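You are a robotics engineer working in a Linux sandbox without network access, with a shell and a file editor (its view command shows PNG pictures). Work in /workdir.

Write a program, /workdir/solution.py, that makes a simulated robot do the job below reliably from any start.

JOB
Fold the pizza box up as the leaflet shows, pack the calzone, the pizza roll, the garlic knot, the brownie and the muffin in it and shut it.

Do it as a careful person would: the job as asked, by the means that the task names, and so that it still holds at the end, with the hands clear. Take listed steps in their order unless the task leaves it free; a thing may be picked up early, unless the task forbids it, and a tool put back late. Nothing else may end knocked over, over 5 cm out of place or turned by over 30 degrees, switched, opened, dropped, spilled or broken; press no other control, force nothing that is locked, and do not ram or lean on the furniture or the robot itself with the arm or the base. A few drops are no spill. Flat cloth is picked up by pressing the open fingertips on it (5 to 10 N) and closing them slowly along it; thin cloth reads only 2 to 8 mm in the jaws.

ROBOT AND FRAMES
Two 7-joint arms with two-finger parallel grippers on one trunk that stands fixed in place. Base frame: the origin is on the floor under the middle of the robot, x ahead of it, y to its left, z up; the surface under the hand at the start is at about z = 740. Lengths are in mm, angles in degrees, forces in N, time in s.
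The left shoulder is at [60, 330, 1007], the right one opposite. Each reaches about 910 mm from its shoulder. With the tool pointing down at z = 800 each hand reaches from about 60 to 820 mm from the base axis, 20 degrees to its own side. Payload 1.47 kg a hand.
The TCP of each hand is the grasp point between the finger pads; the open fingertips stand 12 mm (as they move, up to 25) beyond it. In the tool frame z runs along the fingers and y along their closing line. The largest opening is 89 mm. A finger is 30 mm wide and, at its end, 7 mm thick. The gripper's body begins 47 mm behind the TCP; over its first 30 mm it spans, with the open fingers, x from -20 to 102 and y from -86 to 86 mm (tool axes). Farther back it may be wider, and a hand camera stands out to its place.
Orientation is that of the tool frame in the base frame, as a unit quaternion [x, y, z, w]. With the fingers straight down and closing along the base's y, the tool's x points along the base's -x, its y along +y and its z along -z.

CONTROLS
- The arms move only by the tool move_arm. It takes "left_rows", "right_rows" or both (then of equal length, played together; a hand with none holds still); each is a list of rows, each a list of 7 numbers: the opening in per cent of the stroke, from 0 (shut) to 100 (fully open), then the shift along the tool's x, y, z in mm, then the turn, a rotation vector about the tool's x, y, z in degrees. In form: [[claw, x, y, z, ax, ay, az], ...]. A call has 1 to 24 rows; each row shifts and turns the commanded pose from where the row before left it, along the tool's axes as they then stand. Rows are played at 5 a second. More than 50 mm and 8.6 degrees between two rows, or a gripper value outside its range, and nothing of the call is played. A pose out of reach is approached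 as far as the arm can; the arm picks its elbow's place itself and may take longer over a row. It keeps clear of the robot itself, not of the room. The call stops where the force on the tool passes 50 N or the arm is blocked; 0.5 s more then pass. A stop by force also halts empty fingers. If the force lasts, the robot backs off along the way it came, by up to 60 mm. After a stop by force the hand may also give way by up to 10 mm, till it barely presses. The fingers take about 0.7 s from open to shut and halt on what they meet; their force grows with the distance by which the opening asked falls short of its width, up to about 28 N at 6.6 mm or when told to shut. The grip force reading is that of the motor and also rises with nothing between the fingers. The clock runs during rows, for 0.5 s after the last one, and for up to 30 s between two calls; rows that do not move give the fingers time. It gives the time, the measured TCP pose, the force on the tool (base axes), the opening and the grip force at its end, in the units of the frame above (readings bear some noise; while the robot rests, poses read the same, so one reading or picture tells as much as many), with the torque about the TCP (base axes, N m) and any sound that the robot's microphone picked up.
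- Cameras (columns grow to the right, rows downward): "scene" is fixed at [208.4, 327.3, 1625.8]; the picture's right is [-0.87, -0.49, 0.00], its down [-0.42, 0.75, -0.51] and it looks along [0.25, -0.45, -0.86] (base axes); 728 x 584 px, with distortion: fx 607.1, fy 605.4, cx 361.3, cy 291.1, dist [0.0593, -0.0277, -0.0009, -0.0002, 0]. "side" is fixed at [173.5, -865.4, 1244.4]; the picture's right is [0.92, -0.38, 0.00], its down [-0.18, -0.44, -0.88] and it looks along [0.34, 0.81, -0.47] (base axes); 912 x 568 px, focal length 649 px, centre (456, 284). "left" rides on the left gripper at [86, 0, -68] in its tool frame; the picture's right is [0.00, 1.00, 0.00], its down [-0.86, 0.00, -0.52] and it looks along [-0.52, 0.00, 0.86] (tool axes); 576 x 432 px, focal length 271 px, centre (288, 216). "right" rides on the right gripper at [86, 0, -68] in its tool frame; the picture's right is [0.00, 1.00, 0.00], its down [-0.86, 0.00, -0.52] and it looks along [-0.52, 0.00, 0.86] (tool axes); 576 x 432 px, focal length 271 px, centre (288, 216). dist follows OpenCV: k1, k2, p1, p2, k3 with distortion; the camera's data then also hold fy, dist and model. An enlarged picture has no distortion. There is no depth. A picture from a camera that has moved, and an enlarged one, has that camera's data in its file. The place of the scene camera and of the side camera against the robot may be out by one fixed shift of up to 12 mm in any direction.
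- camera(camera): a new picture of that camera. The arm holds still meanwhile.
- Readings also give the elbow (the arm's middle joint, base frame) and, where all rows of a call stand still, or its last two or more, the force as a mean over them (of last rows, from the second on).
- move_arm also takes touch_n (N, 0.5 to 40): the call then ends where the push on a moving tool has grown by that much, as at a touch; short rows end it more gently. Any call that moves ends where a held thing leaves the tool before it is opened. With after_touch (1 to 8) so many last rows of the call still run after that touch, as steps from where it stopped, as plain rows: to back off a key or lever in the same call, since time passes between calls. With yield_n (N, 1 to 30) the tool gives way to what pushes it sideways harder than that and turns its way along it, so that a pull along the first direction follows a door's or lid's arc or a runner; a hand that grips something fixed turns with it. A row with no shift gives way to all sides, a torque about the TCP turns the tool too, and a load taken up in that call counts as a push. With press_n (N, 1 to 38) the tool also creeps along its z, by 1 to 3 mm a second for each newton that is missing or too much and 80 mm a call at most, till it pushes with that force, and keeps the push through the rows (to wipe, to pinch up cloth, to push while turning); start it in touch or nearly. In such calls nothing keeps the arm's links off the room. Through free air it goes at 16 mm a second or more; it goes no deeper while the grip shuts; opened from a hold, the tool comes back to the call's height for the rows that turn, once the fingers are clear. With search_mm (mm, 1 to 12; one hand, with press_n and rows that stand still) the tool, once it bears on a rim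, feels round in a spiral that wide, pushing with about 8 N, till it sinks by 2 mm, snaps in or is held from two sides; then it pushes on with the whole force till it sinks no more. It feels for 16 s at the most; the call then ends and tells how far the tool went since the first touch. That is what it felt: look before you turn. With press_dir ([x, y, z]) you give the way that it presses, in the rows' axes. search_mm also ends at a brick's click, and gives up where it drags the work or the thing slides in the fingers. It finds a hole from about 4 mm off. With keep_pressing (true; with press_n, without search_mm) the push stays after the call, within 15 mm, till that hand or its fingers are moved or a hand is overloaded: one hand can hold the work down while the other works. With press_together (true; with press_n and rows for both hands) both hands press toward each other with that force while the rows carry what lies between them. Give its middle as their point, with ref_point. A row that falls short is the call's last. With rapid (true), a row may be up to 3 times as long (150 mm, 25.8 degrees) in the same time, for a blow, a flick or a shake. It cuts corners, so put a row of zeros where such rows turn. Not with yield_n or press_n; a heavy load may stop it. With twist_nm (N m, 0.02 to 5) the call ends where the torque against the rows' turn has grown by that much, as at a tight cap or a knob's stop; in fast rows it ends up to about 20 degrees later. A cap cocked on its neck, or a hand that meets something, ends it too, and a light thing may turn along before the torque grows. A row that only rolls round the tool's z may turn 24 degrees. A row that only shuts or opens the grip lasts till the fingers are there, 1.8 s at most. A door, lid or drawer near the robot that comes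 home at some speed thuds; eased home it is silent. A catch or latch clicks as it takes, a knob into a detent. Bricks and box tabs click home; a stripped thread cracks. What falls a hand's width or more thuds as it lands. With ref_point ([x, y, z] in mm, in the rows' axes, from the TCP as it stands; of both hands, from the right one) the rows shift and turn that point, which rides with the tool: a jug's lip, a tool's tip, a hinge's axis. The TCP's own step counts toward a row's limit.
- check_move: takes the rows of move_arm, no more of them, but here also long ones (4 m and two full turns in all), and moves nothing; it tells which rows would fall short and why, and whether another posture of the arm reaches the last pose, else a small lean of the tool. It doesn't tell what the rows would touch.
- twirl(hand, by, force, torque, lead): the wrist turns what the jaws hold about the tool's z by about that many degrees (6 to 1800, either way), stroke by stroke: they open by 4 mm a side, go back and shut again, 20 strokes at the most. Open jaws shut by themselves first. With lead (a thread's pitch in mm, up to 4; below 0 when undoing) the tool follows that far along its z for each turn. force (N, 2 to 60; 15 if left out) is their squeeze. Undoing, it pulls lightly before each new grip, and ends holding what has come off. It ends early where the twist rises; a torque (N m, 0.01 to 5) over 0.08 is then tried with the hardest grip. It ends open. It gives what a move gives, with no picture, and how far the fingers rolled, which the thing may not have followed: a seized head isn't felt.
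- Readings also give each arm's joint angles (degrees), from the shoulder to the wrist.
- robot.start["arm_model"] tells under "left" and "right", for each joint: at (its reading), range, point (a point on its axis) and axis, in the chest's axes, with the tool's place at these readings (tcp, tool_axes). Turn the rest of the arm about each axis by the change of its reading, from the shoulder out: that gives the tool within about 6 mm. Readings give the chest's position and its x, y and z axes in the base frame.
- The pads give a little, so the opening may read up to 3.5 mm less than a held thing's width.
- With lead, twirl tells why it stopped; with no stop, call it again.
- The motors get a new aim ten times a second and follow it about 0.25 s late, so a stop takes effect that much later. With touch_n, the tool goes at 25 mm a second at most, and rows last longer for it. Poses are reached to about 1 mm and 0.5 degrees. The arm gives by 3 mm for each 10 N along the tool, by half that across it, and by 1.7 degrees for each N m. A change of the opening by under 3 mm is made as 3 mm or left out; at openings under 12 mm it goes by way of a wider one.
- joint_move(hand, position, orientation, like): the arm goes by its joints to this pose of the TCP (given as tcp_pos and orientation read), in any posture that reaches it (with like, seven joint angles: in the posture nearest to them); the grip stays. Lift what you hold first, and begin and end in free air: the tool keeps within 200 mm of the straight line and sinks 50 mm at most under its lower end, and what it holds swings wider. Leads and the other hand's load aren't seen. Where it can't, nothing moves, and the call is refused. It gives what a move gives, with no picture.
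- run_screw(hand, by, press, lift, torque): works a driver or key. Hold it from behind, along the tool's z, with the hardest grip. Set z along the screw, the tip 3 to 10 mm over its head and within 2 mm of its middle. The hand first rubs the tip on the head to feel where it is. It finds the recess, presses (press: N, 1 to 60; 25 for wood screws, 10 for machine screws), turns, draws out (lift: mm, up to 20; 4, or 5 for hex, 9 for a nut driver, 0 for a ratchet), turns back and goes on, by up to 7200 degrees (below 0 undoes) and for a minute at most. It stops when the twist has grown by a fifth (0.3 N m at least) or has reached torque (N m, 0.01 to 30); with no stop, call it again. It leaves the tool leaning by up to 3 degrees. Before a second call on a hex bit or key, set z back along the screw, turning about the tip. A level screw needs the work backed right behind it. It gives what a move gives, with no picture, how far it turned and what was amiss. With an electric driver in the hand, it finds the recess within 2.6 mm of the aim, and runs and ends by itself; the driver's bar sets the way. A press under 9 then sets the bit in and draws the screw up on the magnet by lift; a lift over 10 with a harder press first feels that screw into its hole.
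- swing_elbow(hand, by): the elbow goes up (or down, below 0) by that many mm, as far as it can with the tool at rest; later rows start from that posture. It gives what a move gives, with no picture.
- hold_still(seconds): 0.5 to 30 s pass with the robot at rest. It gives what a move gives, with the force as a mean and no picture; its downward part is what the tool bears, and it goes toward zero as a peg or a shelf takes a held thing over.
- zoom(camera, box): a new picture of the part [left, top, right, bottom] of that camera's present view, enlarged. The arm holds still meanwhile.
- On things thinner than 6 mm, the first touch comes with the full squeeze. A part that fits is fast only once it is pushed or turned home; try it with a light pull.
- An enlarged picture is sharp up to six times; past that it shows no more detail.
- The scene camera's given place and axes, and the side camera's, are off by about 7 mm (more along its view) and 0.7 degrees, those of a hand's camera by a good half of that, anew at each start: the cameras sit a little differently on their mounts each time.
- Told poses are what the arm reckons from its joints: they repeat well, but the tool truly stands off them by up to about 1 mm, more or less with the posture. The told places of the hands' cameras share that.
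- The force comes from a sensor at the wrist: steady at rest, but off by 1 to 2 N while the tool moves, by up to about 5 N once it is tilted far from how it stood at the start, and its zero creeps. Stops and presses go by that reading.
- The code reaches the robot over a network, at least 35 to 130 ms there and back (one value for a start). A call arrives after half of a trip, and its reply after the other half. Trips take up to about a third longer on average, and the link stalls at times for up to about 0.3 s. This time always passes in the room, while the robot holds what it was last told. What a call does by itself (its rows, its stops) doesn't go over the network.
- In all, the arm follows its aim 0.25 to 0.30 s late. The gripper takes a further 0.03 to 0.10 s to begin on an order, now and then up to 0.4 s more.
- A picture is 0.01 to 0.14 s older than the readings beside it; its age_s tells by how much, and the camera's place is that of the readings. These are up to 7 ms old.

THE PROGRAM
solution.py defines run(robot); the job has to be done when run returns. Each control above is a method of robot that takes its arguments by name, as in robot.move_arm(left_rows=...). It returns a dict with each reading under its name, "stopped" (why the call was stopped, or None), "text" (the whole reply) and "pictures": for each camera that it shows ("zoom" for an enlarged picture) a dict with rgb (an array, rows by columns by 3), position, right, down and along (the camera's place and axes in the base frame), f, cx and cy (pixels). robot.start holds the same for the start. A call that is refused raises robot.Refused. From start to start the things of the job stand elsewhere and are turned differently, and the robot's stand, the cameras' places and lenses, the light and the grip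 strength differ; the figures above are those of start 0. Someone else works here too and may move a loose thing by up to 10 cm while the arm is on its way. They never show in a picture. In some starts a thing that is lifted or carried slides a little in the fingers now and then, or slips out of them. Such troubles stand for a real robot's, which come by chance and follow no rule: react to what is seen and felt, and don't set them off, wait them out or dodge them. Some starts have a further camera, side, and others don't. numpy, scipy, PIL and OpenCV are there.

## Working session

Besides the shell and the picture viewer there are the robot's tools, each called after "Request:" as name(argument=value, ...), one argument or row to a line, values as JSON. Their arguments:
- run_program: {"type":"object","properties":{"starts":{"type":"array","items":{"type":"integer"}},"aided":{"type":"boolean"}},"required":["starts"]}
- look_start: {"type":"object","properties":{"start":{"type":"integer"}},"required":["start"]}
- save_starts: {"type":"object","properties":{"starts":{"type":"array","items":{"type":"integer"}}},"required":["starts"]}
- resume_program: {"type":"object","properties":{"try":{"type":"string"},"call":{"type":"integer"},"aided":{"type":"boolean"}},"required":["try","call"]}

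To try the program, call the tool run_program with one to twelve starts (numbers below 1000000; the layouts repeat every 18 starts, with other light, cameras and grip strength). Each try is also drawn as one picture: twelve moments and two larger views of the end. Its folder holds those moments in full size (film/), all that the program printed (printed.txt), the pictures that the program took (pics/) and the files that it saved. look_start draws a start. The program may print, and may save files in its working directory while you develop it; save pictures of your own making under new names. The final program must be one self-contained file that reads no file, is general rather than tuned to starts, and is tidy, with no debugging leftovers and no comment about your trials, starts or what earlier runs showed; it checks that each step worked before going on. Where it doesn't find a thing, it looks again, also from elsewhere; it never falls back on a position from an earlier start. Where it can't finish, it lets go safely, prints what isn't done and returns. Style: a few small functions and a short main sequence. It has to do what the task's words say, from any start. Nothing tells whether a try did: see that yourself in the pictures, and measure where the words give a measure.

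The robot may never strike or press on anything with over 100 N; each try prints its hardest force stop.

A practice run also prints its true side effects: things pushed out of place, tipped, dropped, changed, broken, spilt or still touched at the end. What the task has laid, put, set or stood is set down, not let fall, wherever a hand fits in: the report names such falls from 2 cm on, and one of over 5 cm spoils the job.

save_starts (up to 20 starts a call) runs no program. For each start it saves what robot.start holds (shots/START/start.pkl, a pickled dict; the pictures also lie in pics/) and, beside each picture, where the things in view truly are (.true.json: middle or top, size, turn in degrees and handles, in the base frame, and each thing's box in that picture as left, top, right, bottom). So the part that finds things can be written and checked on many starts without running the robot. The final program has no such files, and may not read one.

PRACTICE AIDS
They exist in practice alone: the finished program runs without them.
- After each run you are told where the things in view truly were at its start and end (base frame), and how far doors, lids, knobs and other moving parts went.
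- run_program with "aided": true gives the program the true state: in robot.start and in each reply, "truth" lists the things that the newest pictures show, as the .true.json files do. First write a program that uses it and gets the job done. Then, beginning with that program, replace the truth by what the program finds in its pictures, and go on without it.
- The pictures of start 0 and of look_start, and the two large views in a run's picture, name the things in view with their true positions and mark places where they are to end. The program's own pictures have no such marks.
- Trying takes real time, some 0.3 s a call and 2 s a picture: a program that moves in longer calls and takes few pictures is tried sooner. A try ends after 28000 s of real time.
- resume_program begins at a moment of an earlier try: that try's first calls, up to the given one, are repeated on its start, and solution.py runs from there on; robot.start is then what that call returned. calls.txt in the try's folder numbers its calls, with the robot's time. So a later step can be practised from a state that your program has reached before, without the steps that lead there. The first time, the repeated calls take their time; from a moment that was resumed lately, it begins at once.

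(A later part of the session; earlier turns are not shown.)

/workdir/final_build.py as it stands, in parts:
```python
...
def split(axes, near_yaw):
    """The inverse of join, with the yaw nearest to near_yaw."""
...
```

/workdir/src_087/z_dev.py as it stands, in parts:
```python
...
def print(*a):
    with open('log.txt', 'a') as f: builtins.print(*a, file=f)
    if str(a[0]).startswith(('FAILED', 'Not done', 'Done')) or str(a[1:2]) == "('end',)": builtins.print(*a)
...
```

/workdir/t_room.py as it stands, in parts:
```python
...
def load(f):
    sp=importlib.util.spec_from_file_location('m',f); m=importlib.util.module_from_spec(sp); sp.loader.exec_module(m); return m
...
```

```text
truly, at the start (base frame, mm): pizza box middle [364.0, -138.0, 741.0], turned 165.0 degrees; calzone middle [302.0, 192.0, 764.0], turned -85.0 degrees; pizza box inside top [363.0, -140.0, 743.0], turned 165.0 degrees; pizza roll middle [403.0, 204.0, 763.0], turned -85.0 degrees; garlic knot middle [505.0, 212.0, 763.0], turned -85.0 degrees; brownie middle [359.0, 128.0, 763.0], turned -85.0 degrees; muffin middle [460.0, 136.0, 766.0], turned -85.0 degrees; pizza box left front ear middle [501.0, -52.0, 741.0], turned to -0.0 degrees (shut 90.0, open 0.0); pizza box left side middle [471.0, -166.0, 741.0], turned to 0.0 degrees (shut 90.0, open 0.0); pizza box front wall middle [393.0, -26.0, 741.0], turned to -0.0 degrees (shut 90.0, open 0.0); pizza box wall top middle [400.0, -2.0, 741.0], turned to -0.0 degrees (shut 90.0, open 0.0); pizza box inner wall middle [406.0, 22.0, 741.0], turned to 0.0 degrees (shut 90.0, open 0.0); pizza box left back ear middle [441.0, -277.0, 741.0], turned to 0.0 degrees (shut 90.0, open 0.0); pizza box right front ear middle [287.0, 4.0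, 741.0], turned to 0.0 degrees (shut 90.0, open 0.0); pizza box right side middle [257.0, -110.0, 741.0], turned to 0.0 degrees (shut 90.0, open 0.0); pizza box back wall middle [335.0, -250.0, 741.0], turned to -0.0 degrees (shut 90.0, open 0.0)
truly, at the end (base frame, mm): pizza box middle [438.0, -75.0, 741.0], turned 174.0 degrees; calzone middle [439.0, -72.0, 755.0], turned 173.0 degrees; pizza box inside top [438.0, -76.0, 743.0], turned 174.0 degrees; pizza roll middle [394.0, -119.0, 754.0], turned -105.0 degrees; garlic knot middle [471.0, -125.0, 754.0], turned -110.0 degrees; brownie middle [403.0, -25.0, 754.0], turned -96.0 degrees; muffin middle [482.0, -30.0, 757.0], turned -108.0 degrees; pizza box wall top middle [448.0, 16.0, 785.0], turned to 76.8 degrees (shut 90.0, open 0.0); pizza box lid middle [438.0, -79.0, 782.0], turned to 90.9 degrees (shut 90.0, open 0.0); pizza box left back ear middle [493.0, -172.0, 763.0], turned to 89.8 degrees (shut 90.0, open 0.0); pizza box left lid wing middle [523.0, -86.0, 766.0], turned to 87.4 degrees (shut 90.0, open 0.0); pizza box lid flap middle [447.0, 5.0, 764.0], turned to 103.4 degrees (shut 90.0, open 0.0); pizza box inner wall middle [448.0, 12.0, 765.0], turned to 102.0 degrees (shut 90.0, open 0.0); pizza box left side middle [527.0, -85.0, 763.0], turned to 89.1 degrees (shut 90.0, open 0.0); pizza box front wall middle [448.0, 19.0, 763.0], turned to 89.5 degrees (shut 90.0, open 0.0); pizza box right front ear middle [386.0, 22.0, 763.0], turned to 89.5 degrees (shut 90.0, open 0.0)
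truly, parts that move: pizza box left front ear turns from 90 (shut) to 0 (open) degrees: -0 at the start, -5.3 to 158.4 on the way, 89.5 at the end; pizza box left side turns from 90 (shut) to 0 (open) degrees: 0 at the start, 0 to 137 on the way, 89.1 at the end; pizza box front wall turns from 90 (shut) to 0 (open) degrees: -0 at the start, -0.3 to 90.6 on the way, 89.5 at the end; pizza box wall top turns from 90 (shut) to 0 (open) degrees: -0 at the start, -0 to 82 on the way, 76.8 at the end; pizza box inner wall turns from 90 (shut) to 0 (open) degrees: 0 at the start, -4.3 to 126.6 on the way, 102 at the end; pizza box left back ear turns from 90 (shut) to 0 (open) degrees: 0 at the start, -5.3 to 160.4 on the way, 89.8 at the end; pizza box right front ear turns from 90 (shut) to 0 (open) degrees: 0 at the start, -3.4 to 158.1 on the way, 89.5 at the end; pizza box right side turns from 90 (shut) to 0 (open) degrees: 0 at the start, 0 to 136.9 on the way, 88.4 at the end
Done: the box is folded, packed and shut.

start 196: the program ran to its end; ended at 595 s after 294 calls; force stops 0; side effects: none; picture: runs/087_start196/film.png
truly, at the start (base frame, mm): pizza box middle [397.0, -127.0, 741.0], turned 165.0 degrees; calzone middle [320.0, 193.0, 764.0], turned -93.0 degrees; pizza box inside top [397.0, -129.0, 743.0], turned 165.0 degrees; pizza roll middle [422.0, 191.0, 763.0], turned -93.0 degrees; garlic knot middle [524.0, 186.0, 763.0], turned -93.0 degrees; brownie middle [368.0, 122.0, 763.0], turned -93.0 degrees; muffin middle [470.0, 117.0, 766.0], turned -93.0 degrees; pizza box left side middle [504.0, -157.0, 741.0], turned to 0.0 degrees (shut 90.0, open 0.0); pizza box left back ear middle [473.0, -268.0, 741.0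], turned to 0.0 degrees (shut 90.0, open 0.0); pizza box left front ear middle [535.0, -43.0, 741.0], turned to -0.0 degrees (shut 90.0, open 0.0); pizza box back wall middle [367.0, -239.0, 741.0], turned to -0.0 degrees (shut 90.0, open 0.0); bread board middle [420.0, 155.0, 746.0], turned -93.0 degrees; pizza box leaflet middle [766.0, -204.0, 873.0], turned -100.0 degrees; pizza box front wall middle [428.0, -16.0, 741.0], turned to -0.0 degrees (shut 90.0, open 0.0); pizza box left lid wing middle [434.0, -375.0, 741.0], turned to 0.0 degrees (shut 90.0, open 0.0); pizza box wall top middle [435.0, 8.0, 741.0], turned to 0.0 degrees (shut 90.0, open 0.0)
truly, at the end (base frame, mm): pizza box middle [434.0, -76.0, 741.0], turned 173.0 degrees; calzone middle [431.0, -71.0, 755.0], turned 176.0 degrees; pizza box inside top [434.0, -78.0, 743.0], turned 173.0 degrees; pizza roll middle [389.0, -121.0, 754.0], turned -113.0 degrees; garlic knot middle [466.0, -131.0, 754.0], turned -111.0 degrees; brownie middle [476.0, -35.0, 754.0], turned -96.0 degrees; muffin middle [399.0, -25.0, 757.0], turned -113.0 degrees; pizza box wall top middle [445.0, 14.0, 785.0], turned to 75.8 degrees (shut 90.0, open 0.0); pizza box lid middle [434.0, -81.0, 782.0], turned to 91.0 degrees (shut 90.0, open 0.0); pizza box inner wall middle [445.0, 10.0, 765.0], turned to 102.9 degrees (shut 90.0, open 0.0); pizza box lid flap middle [444.0, 3.0, 763.0], turned to 103.4 degrees (shut 90.0, open 0.0); pizza box left back ear middle [488.0, -174.0, 763.0], turned to 90.0 degrees (shut 90.0, open 0.0); pizza box left lid wing middle [519.0, -88.0, 765.0], turned to 87.4 degrees (shut 90.0, open 0.0); pizza box left side middle [523.0, -87.0, 763.0], turned to 89.1 degrees (shut 90.0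, open 0.0); pizza box front wall middle [445.0, 17.0, 763.0], turned to 89.5 degrees (shut 90.0, open 0.0); pizza box left front ear middle [507.0, 7.0, 763.0], turned to 89.6 degrees (shut 90.0, open 0.0)
truly, parts that move: pizza box left side turns from 90 (shut) to 0 (open) degrees: 0 at the start, 0 to 136.7 on the way, 89.1 at the end; pizza box left back ear turns from 90 (shut) to 0 (open) degrees: 0 at the start, -4.8 to 158.4 on the way, 90 at the end; pizza box left front ear turns from 90 (shut) to 0 (open) degrees: -0 at the start, -4.8 to 157.9 on the way, 89.6 at the end; pizza box back wall turns from 90 (shut) to 0 (open) degrees: -0 at the start, -0.4 to 90.6 on the way, 90.1 at the end; pizza box front wall turns from 90 (shut) to 0 (open) degrees: -0 at the start, -0.3 to 90.7 on the way, 89.5 at the end; pizza box left lid wing turns from 90 (shut) to 0 (open) degrees: 0 at the start, 0 to 116.1 on the way, 87.4 at the end; pizza box wall top turns from 90 (shut) to 0 (open) degrees: 0 at the start, 0 to 81.2 on the way, 75.8 at the end; pizza box lid flap turns from 90 (shut) to 0 (open) degrees: 0 at the start, 0 to 172 on the way, 103.4 at the end
Done: the box is folded, packed and shut.

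start 197: the program ran to its end; ended at 688 s after 343 calls; force stops 0; side effects: none; picture: runs/087_start197/film.png
truly, at the start (base frame, mm): pizza box middle [379.0, -92.0, 741.0], turned -178.0 degrees; calzone middle [333.0, 203.0, 764.0], turned -88.0 degrees; pizza box inside top [379.0, -93.0, 743.0], turned -178.0 degrees; pizza roll middle [434.0, 210.0, 763.0], turned -88.0 degrees; garlic knot middle [536.0, 212.0, 763.0], turned -88.0 degrees; brownie middle [385.0, 136.0, 763.0], turned -88.0 degrees; muffin middle [487.0, 139.0, 766.0], turned -88.0 degrees; pizza box left side middle [490.0, -87.0, 741.0], turned to 0.0 degrees (shut 90.0, open 0.0); bread board middle [435.0, 174.0, 746.0], turned -88.0 degrees; pizza box left back ear middle [494.0, -202.0, 741.0], turned to 0.0 degrees (shut 90.0, open 0.0); pizza box back wall middle [384.0, -207.0, 741.0], turned to -0.0 degrees (shut 90.0, open 0.0); pizza box left front ear middle [485.0, 31.0, 741.0], turned to -0.0 degrees (shut 90.0, open 0.0); pizza box front wall middle [374.0, 24.0, 741.0], turned to -0.0 degrees (shut 90.0, open 0.0); pizza box right side middle [269.0, -96.0, 741.0], turned to 0.0 degrees (shut 90.0, open 0.0); pizza box right back ear middle [274.0, -211.0, 741.0], turned to 0.0 degrees (shut 90.0, open 0.0); pizza box left lid wing middle [490.0, -317.0, 741.0], turned to 0.0 degrees (shut 90.0, open 0.0)
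truly, at the end (base frame, mm): pizza box middle [431.0, -74.0, 741.0], turned 174.0 degrees; calzone middle [431.0, -70.0, 755.0], turned 175.0 degrees; pizza box inside top [431.0, -75.0, 743.0], turned 174.0 degrees; pizza roll middle [386.0, -120.0, 754.0], turned -107.0 degrees; garlic knot middle [464.0, -124.0, 754.0], turned -111.0 degrees; brownie middle [395.0, -24.0, 754.0], turned -96.0 degrees; muffin middle [474.0, -33.0, 757.0], turned -108.0 degrees; pizza box wall top middle [441.0, 17.0, 785.0], turned to 75.9 degrees (shut 90.0, open 0.0); pizza box lid middle [431.0, -78.0, 781.0], turned to 91.5 degrees (shut 90.0, open 0.0); pizza box left back ear middle [486.0, -171.0, 763.0], turned to 90.0 degrees (shut 90.0, open 0.0); pizza box inner wall middle [441.0, 13.0, 765.0], turned to 102.9 degrees (shut 90.0, open 0.0); pizza box lid flap middle [440.0, 6.0, 761.0], turned to 103.3 degrees (shut 90.0, open 0.0); pizza box left lid wing middle [516.0, -85.0, 765.0], turned to 87.4 degrees (shut 90.0, open 0.0); pizza box left side middle [520.0, -83.0, 763.0], turned to 89.2 degrees (shut 90.0, open 0.0); pizza box front wall middle [441.0, 20.0, 763.0], turned to 89.5 degrees (shut 90.0, open 0.0); pizza box left front ear middle [503.0, 10.0, 763.0], turned to 89.6 degrees (shut 90.0, open 0.0)
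truly, parts that move: pizza box left side turns from 90 (shut) to 0 (open) degrees: 0 at the start, 0 to 135.6 on the way, 89.2 at the end; pizza box left back ear turns from 90 (shut) to 0 (open) degrees: 0 at the start, -2.5 to 160 on the way, 90 at the end; pizza box back wall turns from 90 (shut) to 0 (open) degrees: -0 at the start, -0.2 to 90.6 on the way, 90.2 at the end; pizza box left front ear turns from 90 (shut) to 0 (open) degrees: -0 at the start, -2.5 to 158.7 on the way, 89.6 at the end; pizza box front wall turns from 90 (shut) to 0 (open) degrees: -0 at the start, -0.3 to 90.7 on the way, 89.5 at the end; pizza box right side turns from 90 (shut) to 0 (open) degrees: 0 at the start, 0 to 137.5 on the way, 88.5 at the end; pizza box right back ear turns from 90 (shut) to 0 (open) degrees: 0 at the start, -4.5 to 161.3 on the way, 89.7 at the end; pizza box left lid wing turns from 90 (shut) to 0 (open) degrees: 0 at the start, 0 to 116.1 on the way, 87.4 at the end
Done: the box is folded, packed and shut.

start 198: the program ran to its end; ended at 607 s after 290 calls; force stops 0; side effects: none; picture: runs/087_start198/film.png
truly, at the start (base frame, mm): pizza box middle [493.0, -127.0, 741.0], turned 166.0 degrees; calzone middle [305.0, 168.0, 764.0], turned -72.0 degrees; pizza box inside top [493.0, -129.0, 743.0], turned 166.0 degrees; pizza roll middle [402.0, 203.0, 763.0], turned -72.0 degrees; garlic knot middle [499.0, 234.0, 763.0], turned -72.0 degrees; brownie middle [375.0, 119.0, 763.0], turned -72.0 degrees; muffin middle [472.0, 150.0, 766.0], turned -72.0 degrees; pizza box right side middle [386.0, -100.0, 741.0], turned to 0.0 degrees (shut 90.0, open 0.0); pizza box front wall middle [521.0, -15.0, 741.0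], turned to -0.0 degrees (shut 90.0, open 0.0); pizza box right front ear middle [415.0, 14.0, 741.0], turned to -0.0 degrees (shut 90.0, open 0.0); pizza box wall top middle [527.0, 9.0, 741.0], turned to 0.0 degrees (shut 90.0, open 0.0); pizza box back wall middle [465.0, -239.0, 741.0], turned to -0.0 degrees (shut 90.0, open 0.0); pizza box right back ear middle [358.0, -212.0, 741.0], turned to 0.0 degrees (shut 90.0, open 0.0); pizza box inner wall middle [533.0, 33.0, 741.0], turned to 0.0 degrees (shut 90.0, open 0.0); pizza box left side middle [601.0, -154.0, 741.0], turned to 0.0 degrees (shut 90.0, open 0.0); dishtowel middle [677.0, 156.0, 768.0], its own corners [[634.0, 176.0, 741.0], [664.0, 237.0, 766.0], [632.0, 220.0, 768.0], [717.0, 38.0, 754.0]], 16% lying open
truly, at the end (base frame, mm): pizza box middle [436.0, -76.0, 741.0], turned 173.0 degrees; calzone middle [434.0, -74.0, 755.0], turned 173.0 degrees; pizza box inside top [436.0, -78.0, 743.0], turned 173.0 degrees; pizza roll middle [392.0, -125.0, 754.0], turned -93.0 degrees; garlic knot middle [466.0, -131.0, 754.0], turned -94.0 degrees; brownie middle [400.0, -28.0, 754.0], turned -97.0 degrees; muffin middle [479.0, -35.0, 757.0], turned -94.0 degrees; pizza box wall top middle [447.0, 14.0, 785.0], turned to 74.7 degrees (shut 90.0, open 0.0); pizza box lid middle [435.0, -81.0, 782.0], turned to 90.9 degrees (shut 90.0, open 0.0); pizza box inner wall middle [446.0, 11.0, 765.0], turned to 104.0 degrees (shut 90.0, open 0.0); pizza box lid flap middle [445.0, 3.0, 764.0], turned to 103.4 degrees (shut 90.0, open 0.0); pizza box left back ear middle [489.0, -174.0, 763.0], turned to 89.8 degrees (shut 90.0, open 0.0); pizza box left lid wing middle [520.0, -88.0, 766.0], turned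 to 87.4 degrees (shut 90.0, open 0.0); pizza box left side middle [525.0, -87.0, 763.0], turned to 89.1 degrees (shut 90.0, open 0.0); pizza box front wall middle [447.0, 18.0, 763.0], turned to 89.6 degrees (shut 90.0, open 0.0); pizza box left front ear middle [508.0, 7.0, 763.0], turned to 89.6 degrees (shut 90.0, open 0.0)
truly, parts that move: pizza box right side turns from 90 (shut) to 0 (open) degrees: 0 at the start, 0 to 136.9 on the way, 88.3 at the end; pizza box front wall turns from 90 (shut) to 0 (open) degrees: -0 at the start, -0.3 to 90.7 on the way, 89.6 at the end; pizza box right front ear turns from 90 (shut) to 0 (open) degrees: -0 at the start, -3.5 to 160.3 on the way, 89.6 at the end; pizza box wall top turns from 90 (shut) to 0 (open) degrees: 0 at the start, 0 to 80.7 on the way, 74.7 at the end; pizza box back wall turns from 90 (shut) to 0 (open) degrees: -0 at the start, -0.1 to 90.6 on the way, 90.4 at the end; pizza box right back ear turns from 90 (shut) to 0 (open) degrees: 0 at the start, -3.6 to 157.2 on the way, 89.8 at the end; pizza box inner wall turns from 90 (shut) to 0 (open) degrees: 0 at the start, -4.5 to 129.8 on the way, 104 at the end; pizza box left side turns from 90 (shut) to 0 (open) degrees: 0 at the start, 0 to 135.9 on the way, 89.1 at the end
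Done: the box is folded, packed and shut.

start 199: the program ran to its end; ended at 615 s after 302 calls; force stops 0; side effects: none; picture: runs/087_start199/film.png
truly, at the start (base frame, mm): pizza box middle [458.0, -161.0, 741.0], turned 176.0 degrees; calzone middle [328.0, 196.0, 764.0], turned -84.0 degrees; pizza box inside top [458.0, -162.0, 743.0], turned 176.0 degrees; pizza roll middle [429.0, 211.0, 763.0], turned -84.0 degrees; garlic knot middle [530.0, 223.0, 763.0], turned -84.0 degrees; brownie middle [386.0, 134.0, 763.0], turned -84.0 degrees; muffin middle [487.0, 145.0, 766.0], turned -84.0 degrees; pizza box front wall middle [465.0, -45.0, 741.0], turned to -0.0 degrees (shut 90.0, open 0.0); pizza box wall top middle [467.0, -20.0, 741.0], turned to 0.0 degrees (shut 90.0, open 0.0); pizza box right side middle [347.0, -153.0, 741.0], turned to 0.0 degrees (shut 90.0, open 0.0); pizza box inner wall middle [468.0, 4.0, 741.0], turned to 0.0 degrees (shut 90.0, open 0.0); pizza box right front ear middle [355.0, -36.0, 741.0], turned to -0.0 degrees (shut 90.0, open 0.0); pizza box left side middle [568.0, -168.0, 741.0], turned to 0.0 degrees (shut 90.0, open 0.0); pizza box left front ear middle [576.0, -50.0, 741.0], turned to -0.0 degrees (shut 90.0, open 0.0); bread board middle [433.0, 175.0, 746.0], turned -84.0 degrees; pizza box back wall middle [450.0, -276.0, 741.0], turned to -0.0 degrees (shut 90.0, open 0.0)
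truly, at the end (base frame, mm): pizza box middle [438.0, -71.0, 741.0], turned 175.0 degrees; calzone middle [435.0, -70.0, 755.0], turned 176.0 degrees; pizza box inside top [437.0, -73.0, 743.0], turned 175.0 degrees; pizza roll middle [394.0, -118.0, 754.0], turned -103.0 degrees; garlic knot middle [470.0, -124.0, 754.0], turned -105.0 degrees; brownie middle [399.0, -22.0, 754.0], turned -95.0 degrees; muffin middle [478.0, -28.0, 757.0], turned -105.0 degrees; pizza box wall top middle [445.0, 20.0, 785.0], turned to 75.1 degrees (shut 90.0, open 0.0); pizza box lid middle [437.0, -76.0, 783.0], turned to 91.5 degrees (shut 90.0, open 0.0); pizza box left back ear middle [495.0, -167.0, 763.0], turned to 89.5 degrees (shut 90.0, open 0.0); pizza box lid flap middle [444.0, 8.0, 764.0], turned to 103.4 degrees (shut 90.0, open 0.0); pizza box inner wall middle [445.0, 16.0, 765.0], turned to 103.6 degrees (shut 90.0, open 0.0); pizza box left lid wing middle [522.0, -81.0, 766.0], turned to 87.4 degrees (shut 90.0, open 0.0); pizza box left side middle [527.0, -78.0, 763.0], turned to 89.1 degrees (shut 90.0, open 0.0); pizza box front wall middle [445.0, 23.0, 763.0], turned to 89.6 degrees (shut 90.0, open 0.0); pizza box left front ear middle [507.0, 14.0, 763.0], turned to 89.6 degrees (shut 90.0, open 0.0)
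truly, parts that move: pizza box front wall turns from 90 (shut) to 0 (open) degrees: -0 at the start, -0.3 to 90.7 on the way, 89.6 at the end; pizza box wall top turns from 90 (shut) to 0 (open) degrees: 0 at the start, 0 to 80.7 on the way, 75.1 at the end; pizza box right side turns from 90 (shut) to 0 (open) degrees: 0 at the start, 0 to 136.4 on the way, 88.3 at the end; pizza box inner wall turns from 90 (shut) to 0 (open) degrees: 0 at the start, -4.4 to 129.3 on the way, 103.6 at the end; pizza box right front ear turns from 90 (shut) to 0 (open) degrees: -0 at the start, -2.8 to 158.5 on the way, 89.6 at the end; pizza box left side turns from 90 (shut) to 0 (open) degrees: 0 at the start, 0 to 135.9 on the way, 89.1 at the end; pizza box left front ear turns from 90 (shut) to 0 (open) degrees: -0 at the start, -3.1 to 160.1 on the way, 89.6 at the end; pizza box back wall turns from 90 (shut) to 0 (open) degrees: -0 at the start, -0.4 to 84.3 on the way, 84.3 at the end
Done: the box is folded, packed and shut.

start 200: the program ran to its end; ended at 635 s after 319 calls; force stops 0; side effects: none; picture: runs/087_start200/film.png
truly, at the start (base frame, mm): pizza box middle [448.0, -166.0, 741.0], turned 153.0 degrees; calzone middle [325.0, 188.0, 764.0], turned -87.0 degrees; pizza box inside top [448.0, -167.0, 743.0], turned 153.0 degrees; pizza roll middle [426.0, 196.0, 763.0], turned -87.0 degrees; garlic knot middle [528.0, 200.0, 763.0], turned -87.0 degrees; brownie middle [379.0, 121.0, 763.0], turned -87.0 degrees; muffin middle [481.0, 126.0, 766.0], turned -87.0 degrees; pizza box right side middle [350.0, -116.0, 741.0], turned to 0.0 degrees (shut 90.0, open 0.0); pizza box front wall middle [500.0, -62.0, 741.0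], turned to -0.0 degrees (shut 90.0, open 0.0); pizza box wall top middle [512.0, -40.0, 741.0], turned to 0.0 degrees (shut 90.0, open 0.0); pizza box left side middle [547.0, -215.0, 741.0], turned to 0.0 degrees (shut 90.0, open 0.0); pizza box back wall middle [397.0, -269.0, 741.0], turned to -0.0 degrees (shut 90.0, open 0.0); pizza box right front ear middle [403.0, -11.0, 741.0], turned to -0.0 degrees (shut 90.0, open 0.0); pizza box inner wall middle [523.0, -18.0, 741.0], turned to 0.0 degrees (shut 90.0, open 0.0); pizza box right back ear middle [298.0, -219.0, 741.0], turned to 0.0 degrees (shut 90.0, open 0.0); pizza box left front ear middle [600.0, -110.0, 741.0], turned to -0.0 degrees (shut 90.0, open 0.0)
truly, at the end (base frame, mm): pizza box middle [436.0, -75.0, 741.0], turned 174.0 degrees; calzone middle [437.0, -72.0, 755.0], turned 174.0 degrees; pizza box inside top [436.0, -77.0, 743.0], turned 174.0 degrees; pizza roll middle [390.0, -120.0, 754.0], turned -106.0 degrees; garlic knot middle [469.0, -126.0, 754.0], turned -111.0 degrees; brownie middle [400.0, -24.0, 754.0], turned -96.0 degrees; muffin middle [478.0, -30.0, 757.0], turned -107.0 degrees; pizza box wall top middle [446.0, 16.0, 785.0], turned to 75.9 degrees (shut 90.0, open 0.0); pizza box lid middle [436.0, -79.0, 782.0], turned to 91.2 degrees (shut 90.0, open 0.0); pizza box left back ear middle [491.0, -172.0, 763.0], turned to 90.0 degrees (shut 90.0, open 0.0); pizza box inner wall middle [445.0, 12.0, 765.0], turned to 102.9 degrees (shut 90.0, open 0.0); pizza box left lid wing middle [521.0, -86.0, 765.0], turned to 87.4 degrees (shut 90.0, open 0.0); pizza box lid flap middle [445.0, 4.0, 762.0], turned to 103.4 degrees (shut 90.0, open 0.0); pizza box left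 side middle [525.0, -84.0, 763.0], turned to 89.1 degrees (shut 90.0, open 0.0); pizza box front wall middle [446.0, 19.0, 763.0], turned to 89.5 degrees (shut 90.0, open 0.0); pizza box left front ear middle [508.0, 9.0, 763.0], turned to 89.6 degrees (shut 90.0, open 0.0)
truly, parts that move: pizza box right side turns from 90 (shut) to 0 (open) degrees: 0 at the start, 0 to 137.1 on the way, 88.5 at the end; pizza box front wall turns from 90 (shut) to 0 (open) degrees: -0 at the start, -0.3 to 90.8 on the way, 89.5 at the end; pizza box wall top turns from 90 (shut) to 0 (open) degrees: 0 at the start, 0 to 81.7 on the way, 75.9 at the end; pizza box left side turns from 90 (shut) to 0 (open) degrees: 0 at the start, 0 to 136.9 on the way, 89.1 at the end; pizza box back wall turns from 90 (shut) to 0 (open) degrees: -0 at the start, -0.3 to 90.6 on the way, 90.4 at the end; pizza box right front ear turns from 90 (shut) to 0 (open) degrees: -0 at the start, -3.8 to 159.9 on the way, 89.6 at the end; pizza box inner wall turns from 90 (shut) to 0 (open) degrees: 0 at the start, -3.5 to 129.1 on the way, 102.9 at the end; pizza box right back ear turns from 90 (shut) to 0 (open) degrees: 0 at the start, -3.9 to 161.2 on the way, 89.8 at the end
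Done: the box is folded, packed and shut.

start 201: the program ran to its end; ended at 625 s after 308 calls; force stops 0; side effects: none; picture: runs/087_start201/film.png
truly, at the start (base frame, mm): pizza box middle [438.0, -147.0, 741.0], turned 179.0 degrees; calzone middle [314.0, 191.0, 764.0], turned -82.0 degrees; pizza box inside top [438.0, -149.0, 743.0], turned 179.0 degrees; pizza roll middle [415.0, 209.0, 763.0], turned -82.0 degrees; garlic knot middle [516.0, 223.0, 763.0], turned -82.0 degrees; brownie middle [374.0, 130.0, 763.0], turned -82.0 degrees; muffin middle [475.0, 145.0, 766.0], turned -82.0 degrees; pizza box front wall middle [440.0, -31.0, 741.0], turned to -0.0 degrees (shut 90.0, open 0.0); pizza box left front ear middle [550.0, -31.0, 741.0], turned to -0.0 degrees (shut 90.0, open 0.0); pizza box left side middle [549.0, -149.0, 741.0], turned to 0.0 degrees (shut 90.0, open 0.0); pizza box wall top middle [440.0, -7.0, 741.0], turned to 0.0 degrees (shut 90.0, open 0.0); pizza box inner wall middle [440.0, 18.0, 741.0], turned to 0.0 degrees (shut 90.0, open 0.0); pizza box leaflet middle [725.0, -210.0, 873.0], turned -99.0 degrees; bread board middle [420.0, 173.0, 746.0], turned -82.0 degrees; pizza box right front ear middle [329.0, -28.0, 741.0], turned to -0.0 degrees (shut 90.0, open 0.0); pizza box right side middle [328.0, -146.0, 741.0], turned to 0.0 degrees (shut 90.0, open 0.0)
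truly, at the end (base frame, mm): pizza box middle [436.0, -71.0, 741.0], turned 174.0 degrees; calzone middle [435.0, -69.0, 755.0], turned 172.0 degrees; pizza box inside top [435.0, -73.0, 743.0], turned 174.0 degrees; pizza roll middle [392.0, -119.0, 754.0], turned -104.0 degrees; garlic knot middle [470.0, -123.0, 754.0], turned -105.0 degrees; brownie middle [476.0, -33.0, 754.0], turned -97.0 degrees; muffin middle [399.0, -20.0, 757.0], turned -104.0 degrees; pizza box wall top middle [446.0, 19.0, 785.0], turned to 75.8 degrees (shut 90.0, open 0.0); pizza box lid middle [435.0, -76.0, 781.0], turned to 92.0 degrees (shut 90.0, open 0.0); pizza box left back ear middle [490.0, -169.0, 763.0], turned to 89.8 degrees (shut 90.0, open 0.0); pizza box leaflet middle [741.0, -206.0, 873.0], turned -99.0 degrees; pizza box inner wall middle [445.0, 15.0, 765.0], turned to 102.9 degrees (shut 90.0, open 0.0); pizza box left lid wing middle [520.0, -84.0, 764.0], turned to 87.5 degrees (shut 90.0, open 0.0); pizza box left side middle [524.0, -81.0, 763.0], turned to 90.0 degrees (shut 90.0, open 0.0); pizza box lid flap middle [445.0, 7.0, 760.0], turned to 103.3 degrees (shut 90.0, open 0.0); pizza box front wall middle [446.0, 22.0, 763.0], turned to 89.5 degrees (shut 90.0, open 0.0)
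truly, parts that move: pizza box front wall turns from 90 (shut) to 0 (open) degrees: -0 at the start, -0.3 to 90.7 on the way, 89.5 at the end; pizza box left front ear turns from 90 (shut) to 0 (open) degrees: -0 at the start, -3.3 to 160 on the way, 89.6 at the end; pizza box left side turns from 90 (shut) to 0 (open) degrees: 0 at the start, 0 to 136 on the way, 90 at the end; pizza box wall top turns from 90 (shut) to 0 (open) degrees: 0 at the start, 0 to 81.1 on the way, 75.8 at the end; pizza box inner wall turns from 90 (shut) to 0 (open) degrees: 0 at the start, -4.5 to 125.2 on the way, 102.9 at the end; pizza box right front ear turns from 90 (shut) to 0 (open) degrees: -0 at the start, -3.8 to 157.9 on the way, 89.6 at the end; pizza box right side turns from 90 (shut) to 0 (open) degrees: 0 at the start, -0.1 to 137.2 on the way, 88.4 at the end; pizza box right lid wing turns from 90 (shut) to 0 (open) degrees: 0 at the start, 0 to 118 on the way, 87.4 at the end
Done: the box is folded, packed and shut.

start 202: the program ran to its end; ended at 640 s after 304 calls; force stops 0; side effects: none; picture: runs/087_start202/film.png
truly, at the start (base frame, mm): pizza box middle [351.0, -175.0, 741.0], turned -179.0 degrees; calzone middle [315.0, 192.0, 764.0], turned -89.0 degrees; pizza box inside top [351.0, -176.0, 743.0], turned -179.0 degrees; pizza roll middle [417.0, 196.0, 763.0], turned -89.0 degrees; garlic knot middle [519.0, 197.0, 763.0], turned -89.0 degrees; brownie middle [367.0, 123.0, 763.0], turned -89.0 degrees; muffin middle [469.0, 125.0, 766.0], turned -89.0 degrees; pizza box left front ear middle [459.0, -54.0, 741.0], turned to -0.0 degrees (shut 90.0, open 0.0); pizza box left side middle [462.0, -172.0, 741.0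], turned to 0.0 degrees (shut 90.0, open 0.0); pizza box front wall middle [349.0, -59.0, 741.0], turned to -0.0 degrees (shut 90.0, open 0.0); pizza box wall top middle [348.0, -34.0, 741.0], turned to 0.0 degrees (shut 90.0, open 0.0); bread board middle [417.0, 160.0, 746.0], turned -89.0 degrees; pizza box inner wall middle [348.0, -9.0, 741.0], turned to 0.0 degrees (shut 90.0, open 0.0); pizza box left back ear middle [464.0, -287.0, 741.0], turned to 0.0 degrees (shut 90.0, open 0.0); pizza box right front ear middle [238.0, -59.0, 741.0], turned to -0.0 degrees (shut 90.0, open 0.0); pizza box back wall middle [354.0, -290.0, 741.0], turned to -0.0 degrees (shut 90.0, open 0.0)
truly, at the end (base frame, mm): pizza box middle [439.0, -75.0, 741.0], turned 173.0 degrees; calzone middle [438.0, -72.0, 755.0], turned 173.0 degrees; pizza box inside top [438.0, -76.0, 743.0], turned 173.0 degrees; pizza roll middle [393.0, -122.0, 754.0], turned -109.0 degrees; garlic knot middle [472.0, -129.0, 754.0], turned -111.0 degrees; brownie middle [403.0, -27.0, 754.0], turned -97.0 degrees; muffin middle [481.0, -32.0, 757.0], turned -110.0 degrees; pizza box wall top middle [449.0, 16.0, 785.0], turned to 76.3 degrees (shut 90.0, open 0.0); pizza box lid middle [438.0, -79.0, 782.0], turned to 91.3 degrees (shut 90.0, open 0.0); pizza box left back ear middle [493.0, -172.0, 763.0], turned to 89.9 degrees (shut 90.0, open 0.0); pizza box inner wall middle [448.0, 12.0, 765.0], turned to 102.5 degrees (shut 90.0, open 0.0); pizza box left lid wing middle [523.0, -87.0, 765.0], turned to 87.4 degrees (shut 90.0, open 0.0); pizza box left side middle [527.0, -85.0, 763.0], turned to 89.1 degrees (shut 90.0, open 0.0); pizza box lid flap middle [448.0, 5.0, 762.0], turned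 to 103.4 degrees (shut 90.0, open 0.0); pizza box front wall middle [449.0, 19.0, 763.0], turned to 89.5 degrees (shut 90.0, open 0.0); pizza box right front ear middle [387.0, 23.0, 763.0], turned to 89.6 degrees (shut 90.0, open 0.0)
truly, parts that move: pizza box left front ear turns from 90 (shut) to 0 (open) degrees: -0 at the start, -1.9 to 156.7 on the way, 89.6 at the end; pizza box left side turns from 90 (shut) to 0 (open) degrees: 0 at the start, 0 to 135.3 on the way, 89.1 at the end; pizza box front wall turns from 90 (shut) to 0 (open) degrees: -0 at the start, -0.3 to 90.7 on the way, 89.5 at the end; pizza box wall top turns from 90 (shut) to 0 (open) degrees: 0 at the start, 0 to 81.6 on the way, 76.3 at the end; pizza box inner wall turns from 90 (shut) to 0 (open) degrees: 0 at the start, -5.1 to 127.5 on the way, 102.5 at the end; pizza box left back ear turns from 90 (shut) to 0 (open) degrees: 0 at the start, -1.9 to 158.1 on the way, 89.9 at the end; pizza box right front ear turns from 90 (shut) to 0 (open) degrees: -0 at the start, -2.5 to 159.8 on the way, 89.6 at the end; pizza box back wall turns from 90 (shut) to 0 (open) degrees: -0 at the start, -0.2 to 90.6 on the way, 90 at the end
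Done: the box is folded, packed and shut.

start 203: the program ran to its end; ended at 595 s after 290 calls; force stops 0; side effects: none; picture: runs/087_start203/film.png
truly, at the start (base frame, mm): pizza box middle [374.0, -173.0, 741.0], turned 171.0 degrees; calzone middle [301.0, 192.0, 764.0], turned -83.0 degrees; pizza box inside top [374.0, -175.0, 743.0], turned 171.0 degrees; pizza roll middle [402.0, 209.0, 763.0], turned -83.0 degrees; garlic knot middle [503.0, 221.0, 763.0], turned -83.0 degrees; brownie middle [361.0, 131.0, 763.0], turned -83.0 degrees; muffin middle [462.0, 144.0, 766.0], turned -83.0 degrees; bread board middle [407.0, 173.0, 746.0], turned -83.0 degrees; pizza box left front ear middle [503.0, -75.0, 741.0], turned to -0.0 degrees (shut 90.0, open 0.0); pizza box front wall middle [393.0, -59.0, 741.0], turned to -0.0 degrees (shut 90.0, open 0.0); pizza box left side middle [484.0, -191.0, 741.0], turned to 0.0 degrees (shut 90.0, open 0.0); pizza box wall top middle [397.0, -34.0, 741.0], turned to 0.0 degrees (shut 90.0, open 0.0); pizza box inner wall middle [401.0, -10.0, 741.0], turned to 0.0 degrees (shut 90.0, open 0.0); pizza box right front ear middle [284.0, -39.0, 741.0], turned to -0.0 degrees (shut 90.0, open 0.0); dishtowel middle [677.0, 156.0, 768.0], its own corners [[634.0, 176.0, 741.0], [664.0, 237.0, 766.0], [632.0, 220.0, 768.0], [717.0, 38.0, 754.0]], 16% lying open; pizza box right side middle [265.0, -155.0, 741.0], turned to 0.0 degrees (shut 90.0, open 0.0)
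truly, at the end (base frame, mm): pizza box middle [431.0, -76.0, 741.0], turned 172.0 degrees; calzone middle [429.0, -71.0, 755.0], turned 173.0 degrees; pizza box inside top [431.0, -77.0, 743.0], turned 172.0 degrees; pizza roll middle [383.0, -122.0, 754.0], turned -105.0 degrees; garlic knot middle [463.0, -129.0, 754.0], turned -106.0 degrees; brownie middle [474.0, -34.0, 754.0], turned -97.0 degrees; muffin middle [396.0, -23.0, 757.0], turned -106.0 degrees; pizza box wall top middle [444.0, 15.0, 785.0], turned to 76.5 degrees (shut 90.0, open 0.0); pizza box lid middle [431.0, -80.0, 783.0], turned to 90.6 degrees (shut 90.0, open 0.0); pizza box lid flap middle [442.0, 4.0, 764.0], turned to 103.4 degrees (shut 90.0, open 0.0); pizza box inner wall middle [443.0, 11.0, 765.0], turned to 102.3 degrees (shut 90.0, open 0.0); pizza box left lid wing middle [515.0, -89.0, 766.0], turned to 87.4 degrees (shut 90.0, open 0.0); pizza box left side middle [520.0, -88.0, 763.0], turned to 89.1 degrees (shut 90.0, open 0.0); pizza box front wall middle [444.0, 18.0, 763.0], turned to 89.5 degrees (shut 90.0, open 0.0); pizza box left back ear middle [483.0, -174.0, 763.0], turned to 90.0 degrees (shut 90.0, open 0.0); pizza box leaflet middle [737.0, -234.0, 873.0], turned -98.0 degrees
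truly, parts that move: pizza box left front ear turns from 90 (shut) to 0 (open) degrees: -0 at the start, -4.5 to 157.6 on the way, 89.5 at the end; pizza box front wall turns from 90 (shut) to 0 (open) degrees: -0 at the start, -0.3 to 90.7 on the way, 89.5 at the end; pizza box left side turns from 90 (shut) to 0 (open) degrees: 0 at the start, 0 to 136.6 on the way, 89.1 at the end; pizza box wall top turns from 90 (shut) to 0 (open) degrees: 0 at the start, 0 to 82.3 on the way, 76.5 at the end; pizza box inner wall turns from 90 (shut) to 0 (open) degrees: 0 at the start, -3.8 to 128.4 on the way, 102.3 at the end; pizza box right front ear turns from 90 (shut) to 0 (open) degrees: -0 at the start, -3.9 to 158.5 on the way, 89.5 at the end; pizza box right side turns from 90 (shut) to 0 (open) degrees: 0 at the start, 0 to 137.2 on the way, 88.5 at the end; pizza box lid flap turns from 90 (shut) to 0 (open) degrees: 0 at the start, 0 to 172 on the way, 103.4 at the end
Done: the box is folded, packed and shut.
```

View /workdir/runs/087_start199/film.png

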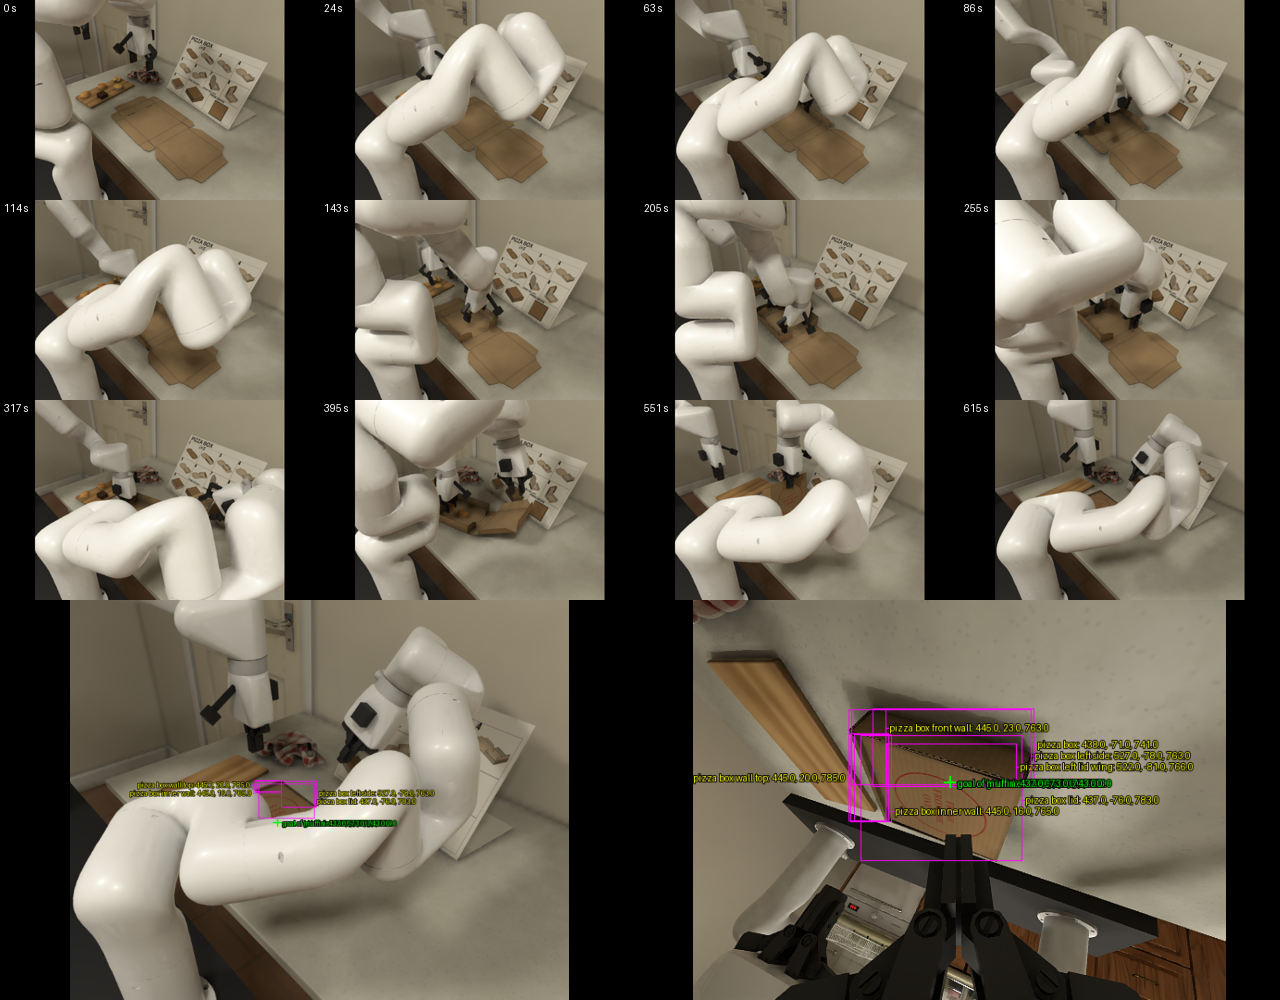

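View /workdir/runs/087_start201/film.png

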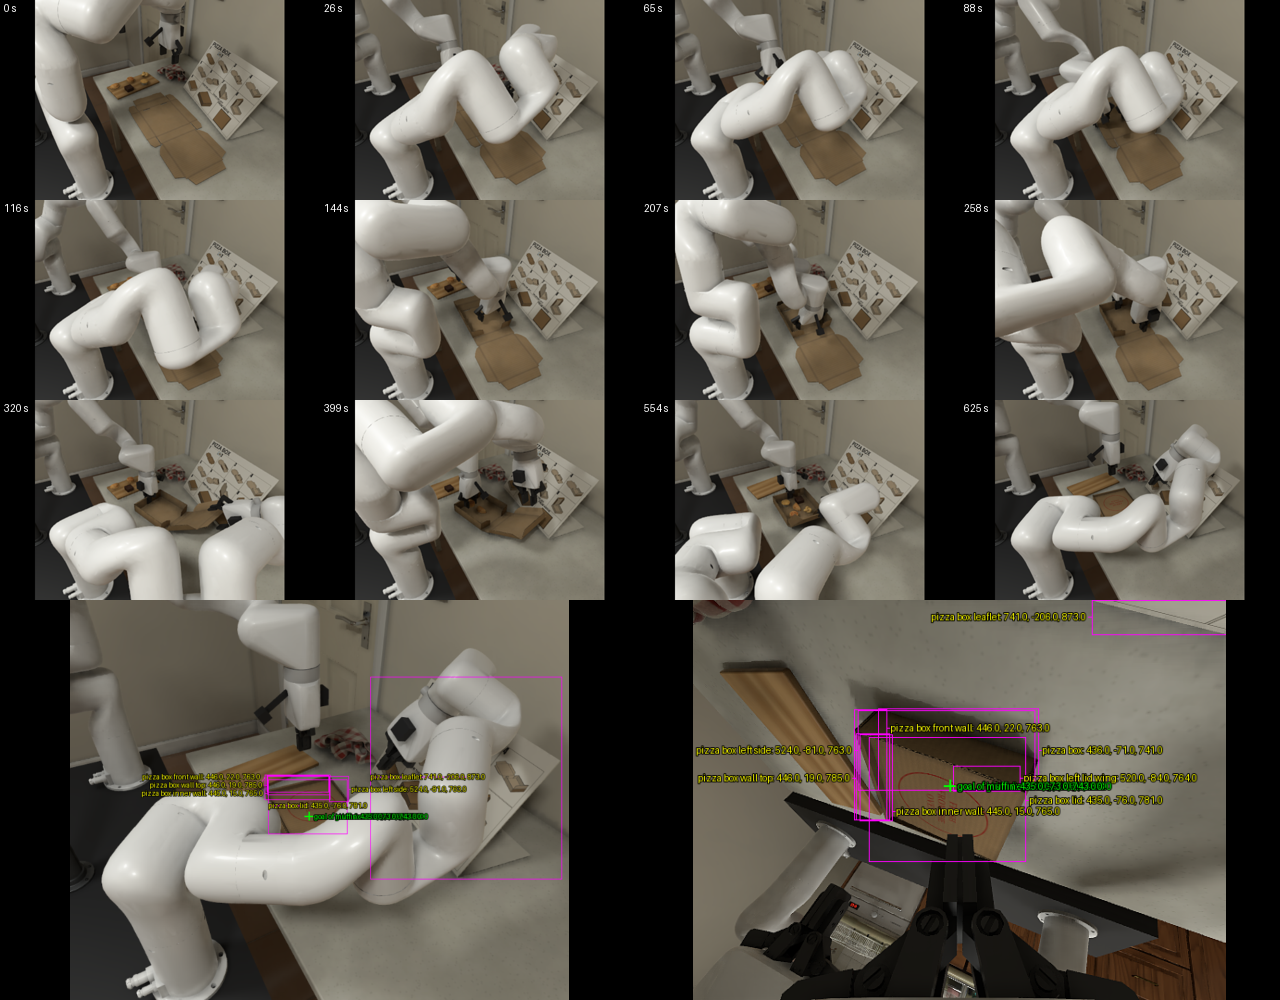

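```bash
cd /workdir; ls runs/087_start201 runs/087_start201/film; head -c 1500 runs/087_start201/calls.txt; for s in 192 193 194 195 196 197 198 199 200 201 202 203; do echo $s $(grep -c -i "left the tool" runs/087_start$s/calls.txt) $(grep -c -i "thud" runs/087_start$s/calls.txt); done
```

```text
runs/087_start201:
calls.txt
film
film.png
pics
printed.txt
solution.py

runs/087_start201/film:
00_0s.png
01_26s.png
02_65s.png
03_88s.png
04_116s.png
05_144s.png
06_207s.png
07_258s.png
08_320s.png
09_399s.png
10_554s.png
11_625s.png
1 3.5 s joint_move
2 6.3 s joint_move
3 7.5 s move_arm
4 7.6 s camera
5 13.8 s move_arm
6 15.5 s move_arm
7 15.6 s camera
8 20.0 s move_arm
9 20.0 s camera
10 23.4 s move_arm
11 25.6 s joint_move
12 27.5 s move_arm
13 28.9 s move_arm
14 30.1 s move_arm
15 30.1 s camera
16 32.4 s move_arm
17 33.9 s move_arm
18 34.7 s move_arm
19 35.6 s move_arm
20 36.4 s move_arm
21 38.0 s move_arm
22 40.0 s move_arm
23 41.9 s move_arm
24 43.3 s move_arm
25 44.7 s move_arm
26 46.1 s move_arm
27 47.5 s move_arm
28 52.0 s move_arm
29 58.5 s hold_still
30 60.1 s move_arm
31 61.1 s move_arm
32 62.4 s move_arm
33 65.2 s move_arm
34 66.2 s move_arm
35 67.4 s move_arm
36 67.4 s camera
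37 69.8 s move_arm
38 71.1 s move_arm
39 72.5 s move_arm
40 73.9 s move_arm
41 74.7 s move_arm
42 75.7 s move_arm
43 76.5 s move_arm
44 78.0 s move_arm
45 79.8 s move_arm
46 81.2 s move_arm
47 82.6 s move_arm
48 84.0 s move_arm
49 85.4 s move_arm
50 86.6 s move_arm
51 88.3 s move_arm
52 90.3 s move_arm
53 91.0 s move_arm
54 91.8 s move_arm
55 96.3 s move_arm
56 102.9 s hold_still
57 104.5 s move_arm
58 105.7 s move_arm
59 106.7 s move_arm
60 109.2 s move_arm
61 111.0 s move_arm
62 112.4 s move_arm
63 113.2 s move_arm
64 115.9 s move_arm
65 119.3 s move_arm
66 121.1 s move_arm
67 122.2 s move_arm
68 125.3 s move_arm
69 128.7 s move_arm
70 130.5 s move_arm
71 131.5 s move_arm
72 132.3 s move_arm
73 134.2 s move_arm
74 136.6 s move_arm
75 136.6 s camera
76 137.4 s move_arm
77 138.6 s move_arm
78 144.1 s move_arm
192 0 0
193 0 0
194 0 0
195 0 0
196 0 0
197 0 0
198 0 0
199 0 0
200 0 0
201 0 0
202 0 0
203 0 0
```

```bash
cd /workdir && python3 - <<'EOF'
import cv2,glob,numpy as np
fs=sorted(glob.glob('runs/087_start201/film/*.png'))
ims=[cv2.imread(f) for f in fs]
print(ims[0].shape)
h,w=ims[0].shape[:2]
crops=[cv2.resize(im[int(h*.12):int(h*.75), int(w*.55):], None, fx=1.2, fy=1.2) for im in ims]
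for c,f in zip(crops,fs): cv2.putText(c,f.split('/')[-1],(5,20),0,0.6,(0,255,255),2)
rows=[np.hstack(crops[i:i+4]) for i in range(0,12,4)]
cv2.imwrite('v/leaf201.png',np.vstack(rows))
print(np.vstack(rows).shape)
EOF
python3 - <<'EOF'
import glob,json,re
for d in sorted(glob.glob('/workdir/shots/*'),key=lambda s:int(s.split('/')[-1])):
    seen=None
    for f in glob.glob(d+'/pics/*.true.json')+glob.glob(d+'/*.true.json'):
        t=json.load(open(f))
        t=t if isinstance(t,list) else t.get('things',t)
        for x in (t if isinstance(t,list) else t.values()):
            if isinstance(x,dict) and 'leaflet' in json.dumps(x): seen=x
    print(d.split('/')[-1], {k:v for k,v in (seen or {}).items() if k!='box'})
EOF
```

```text
(400, 640, 3)
(906, 1384, 3)
0 {}
1 {}
2 {}
3 {}
4 {'name': 'pizza box leaflet', 'centre': [750.0, -191.0, 873.0], 'size': [420.0, 193.0, 265.0], 'yaw': -88.0, 'tilt': 0, 'foot_top_z': [740.0, 1005.0]}
5 {}
6 {}
7 {}
8 {}
9 {}
10 {}
11 {}
12 {}
13 {}
14 {}
15 {}
16 {}
17 {}
```

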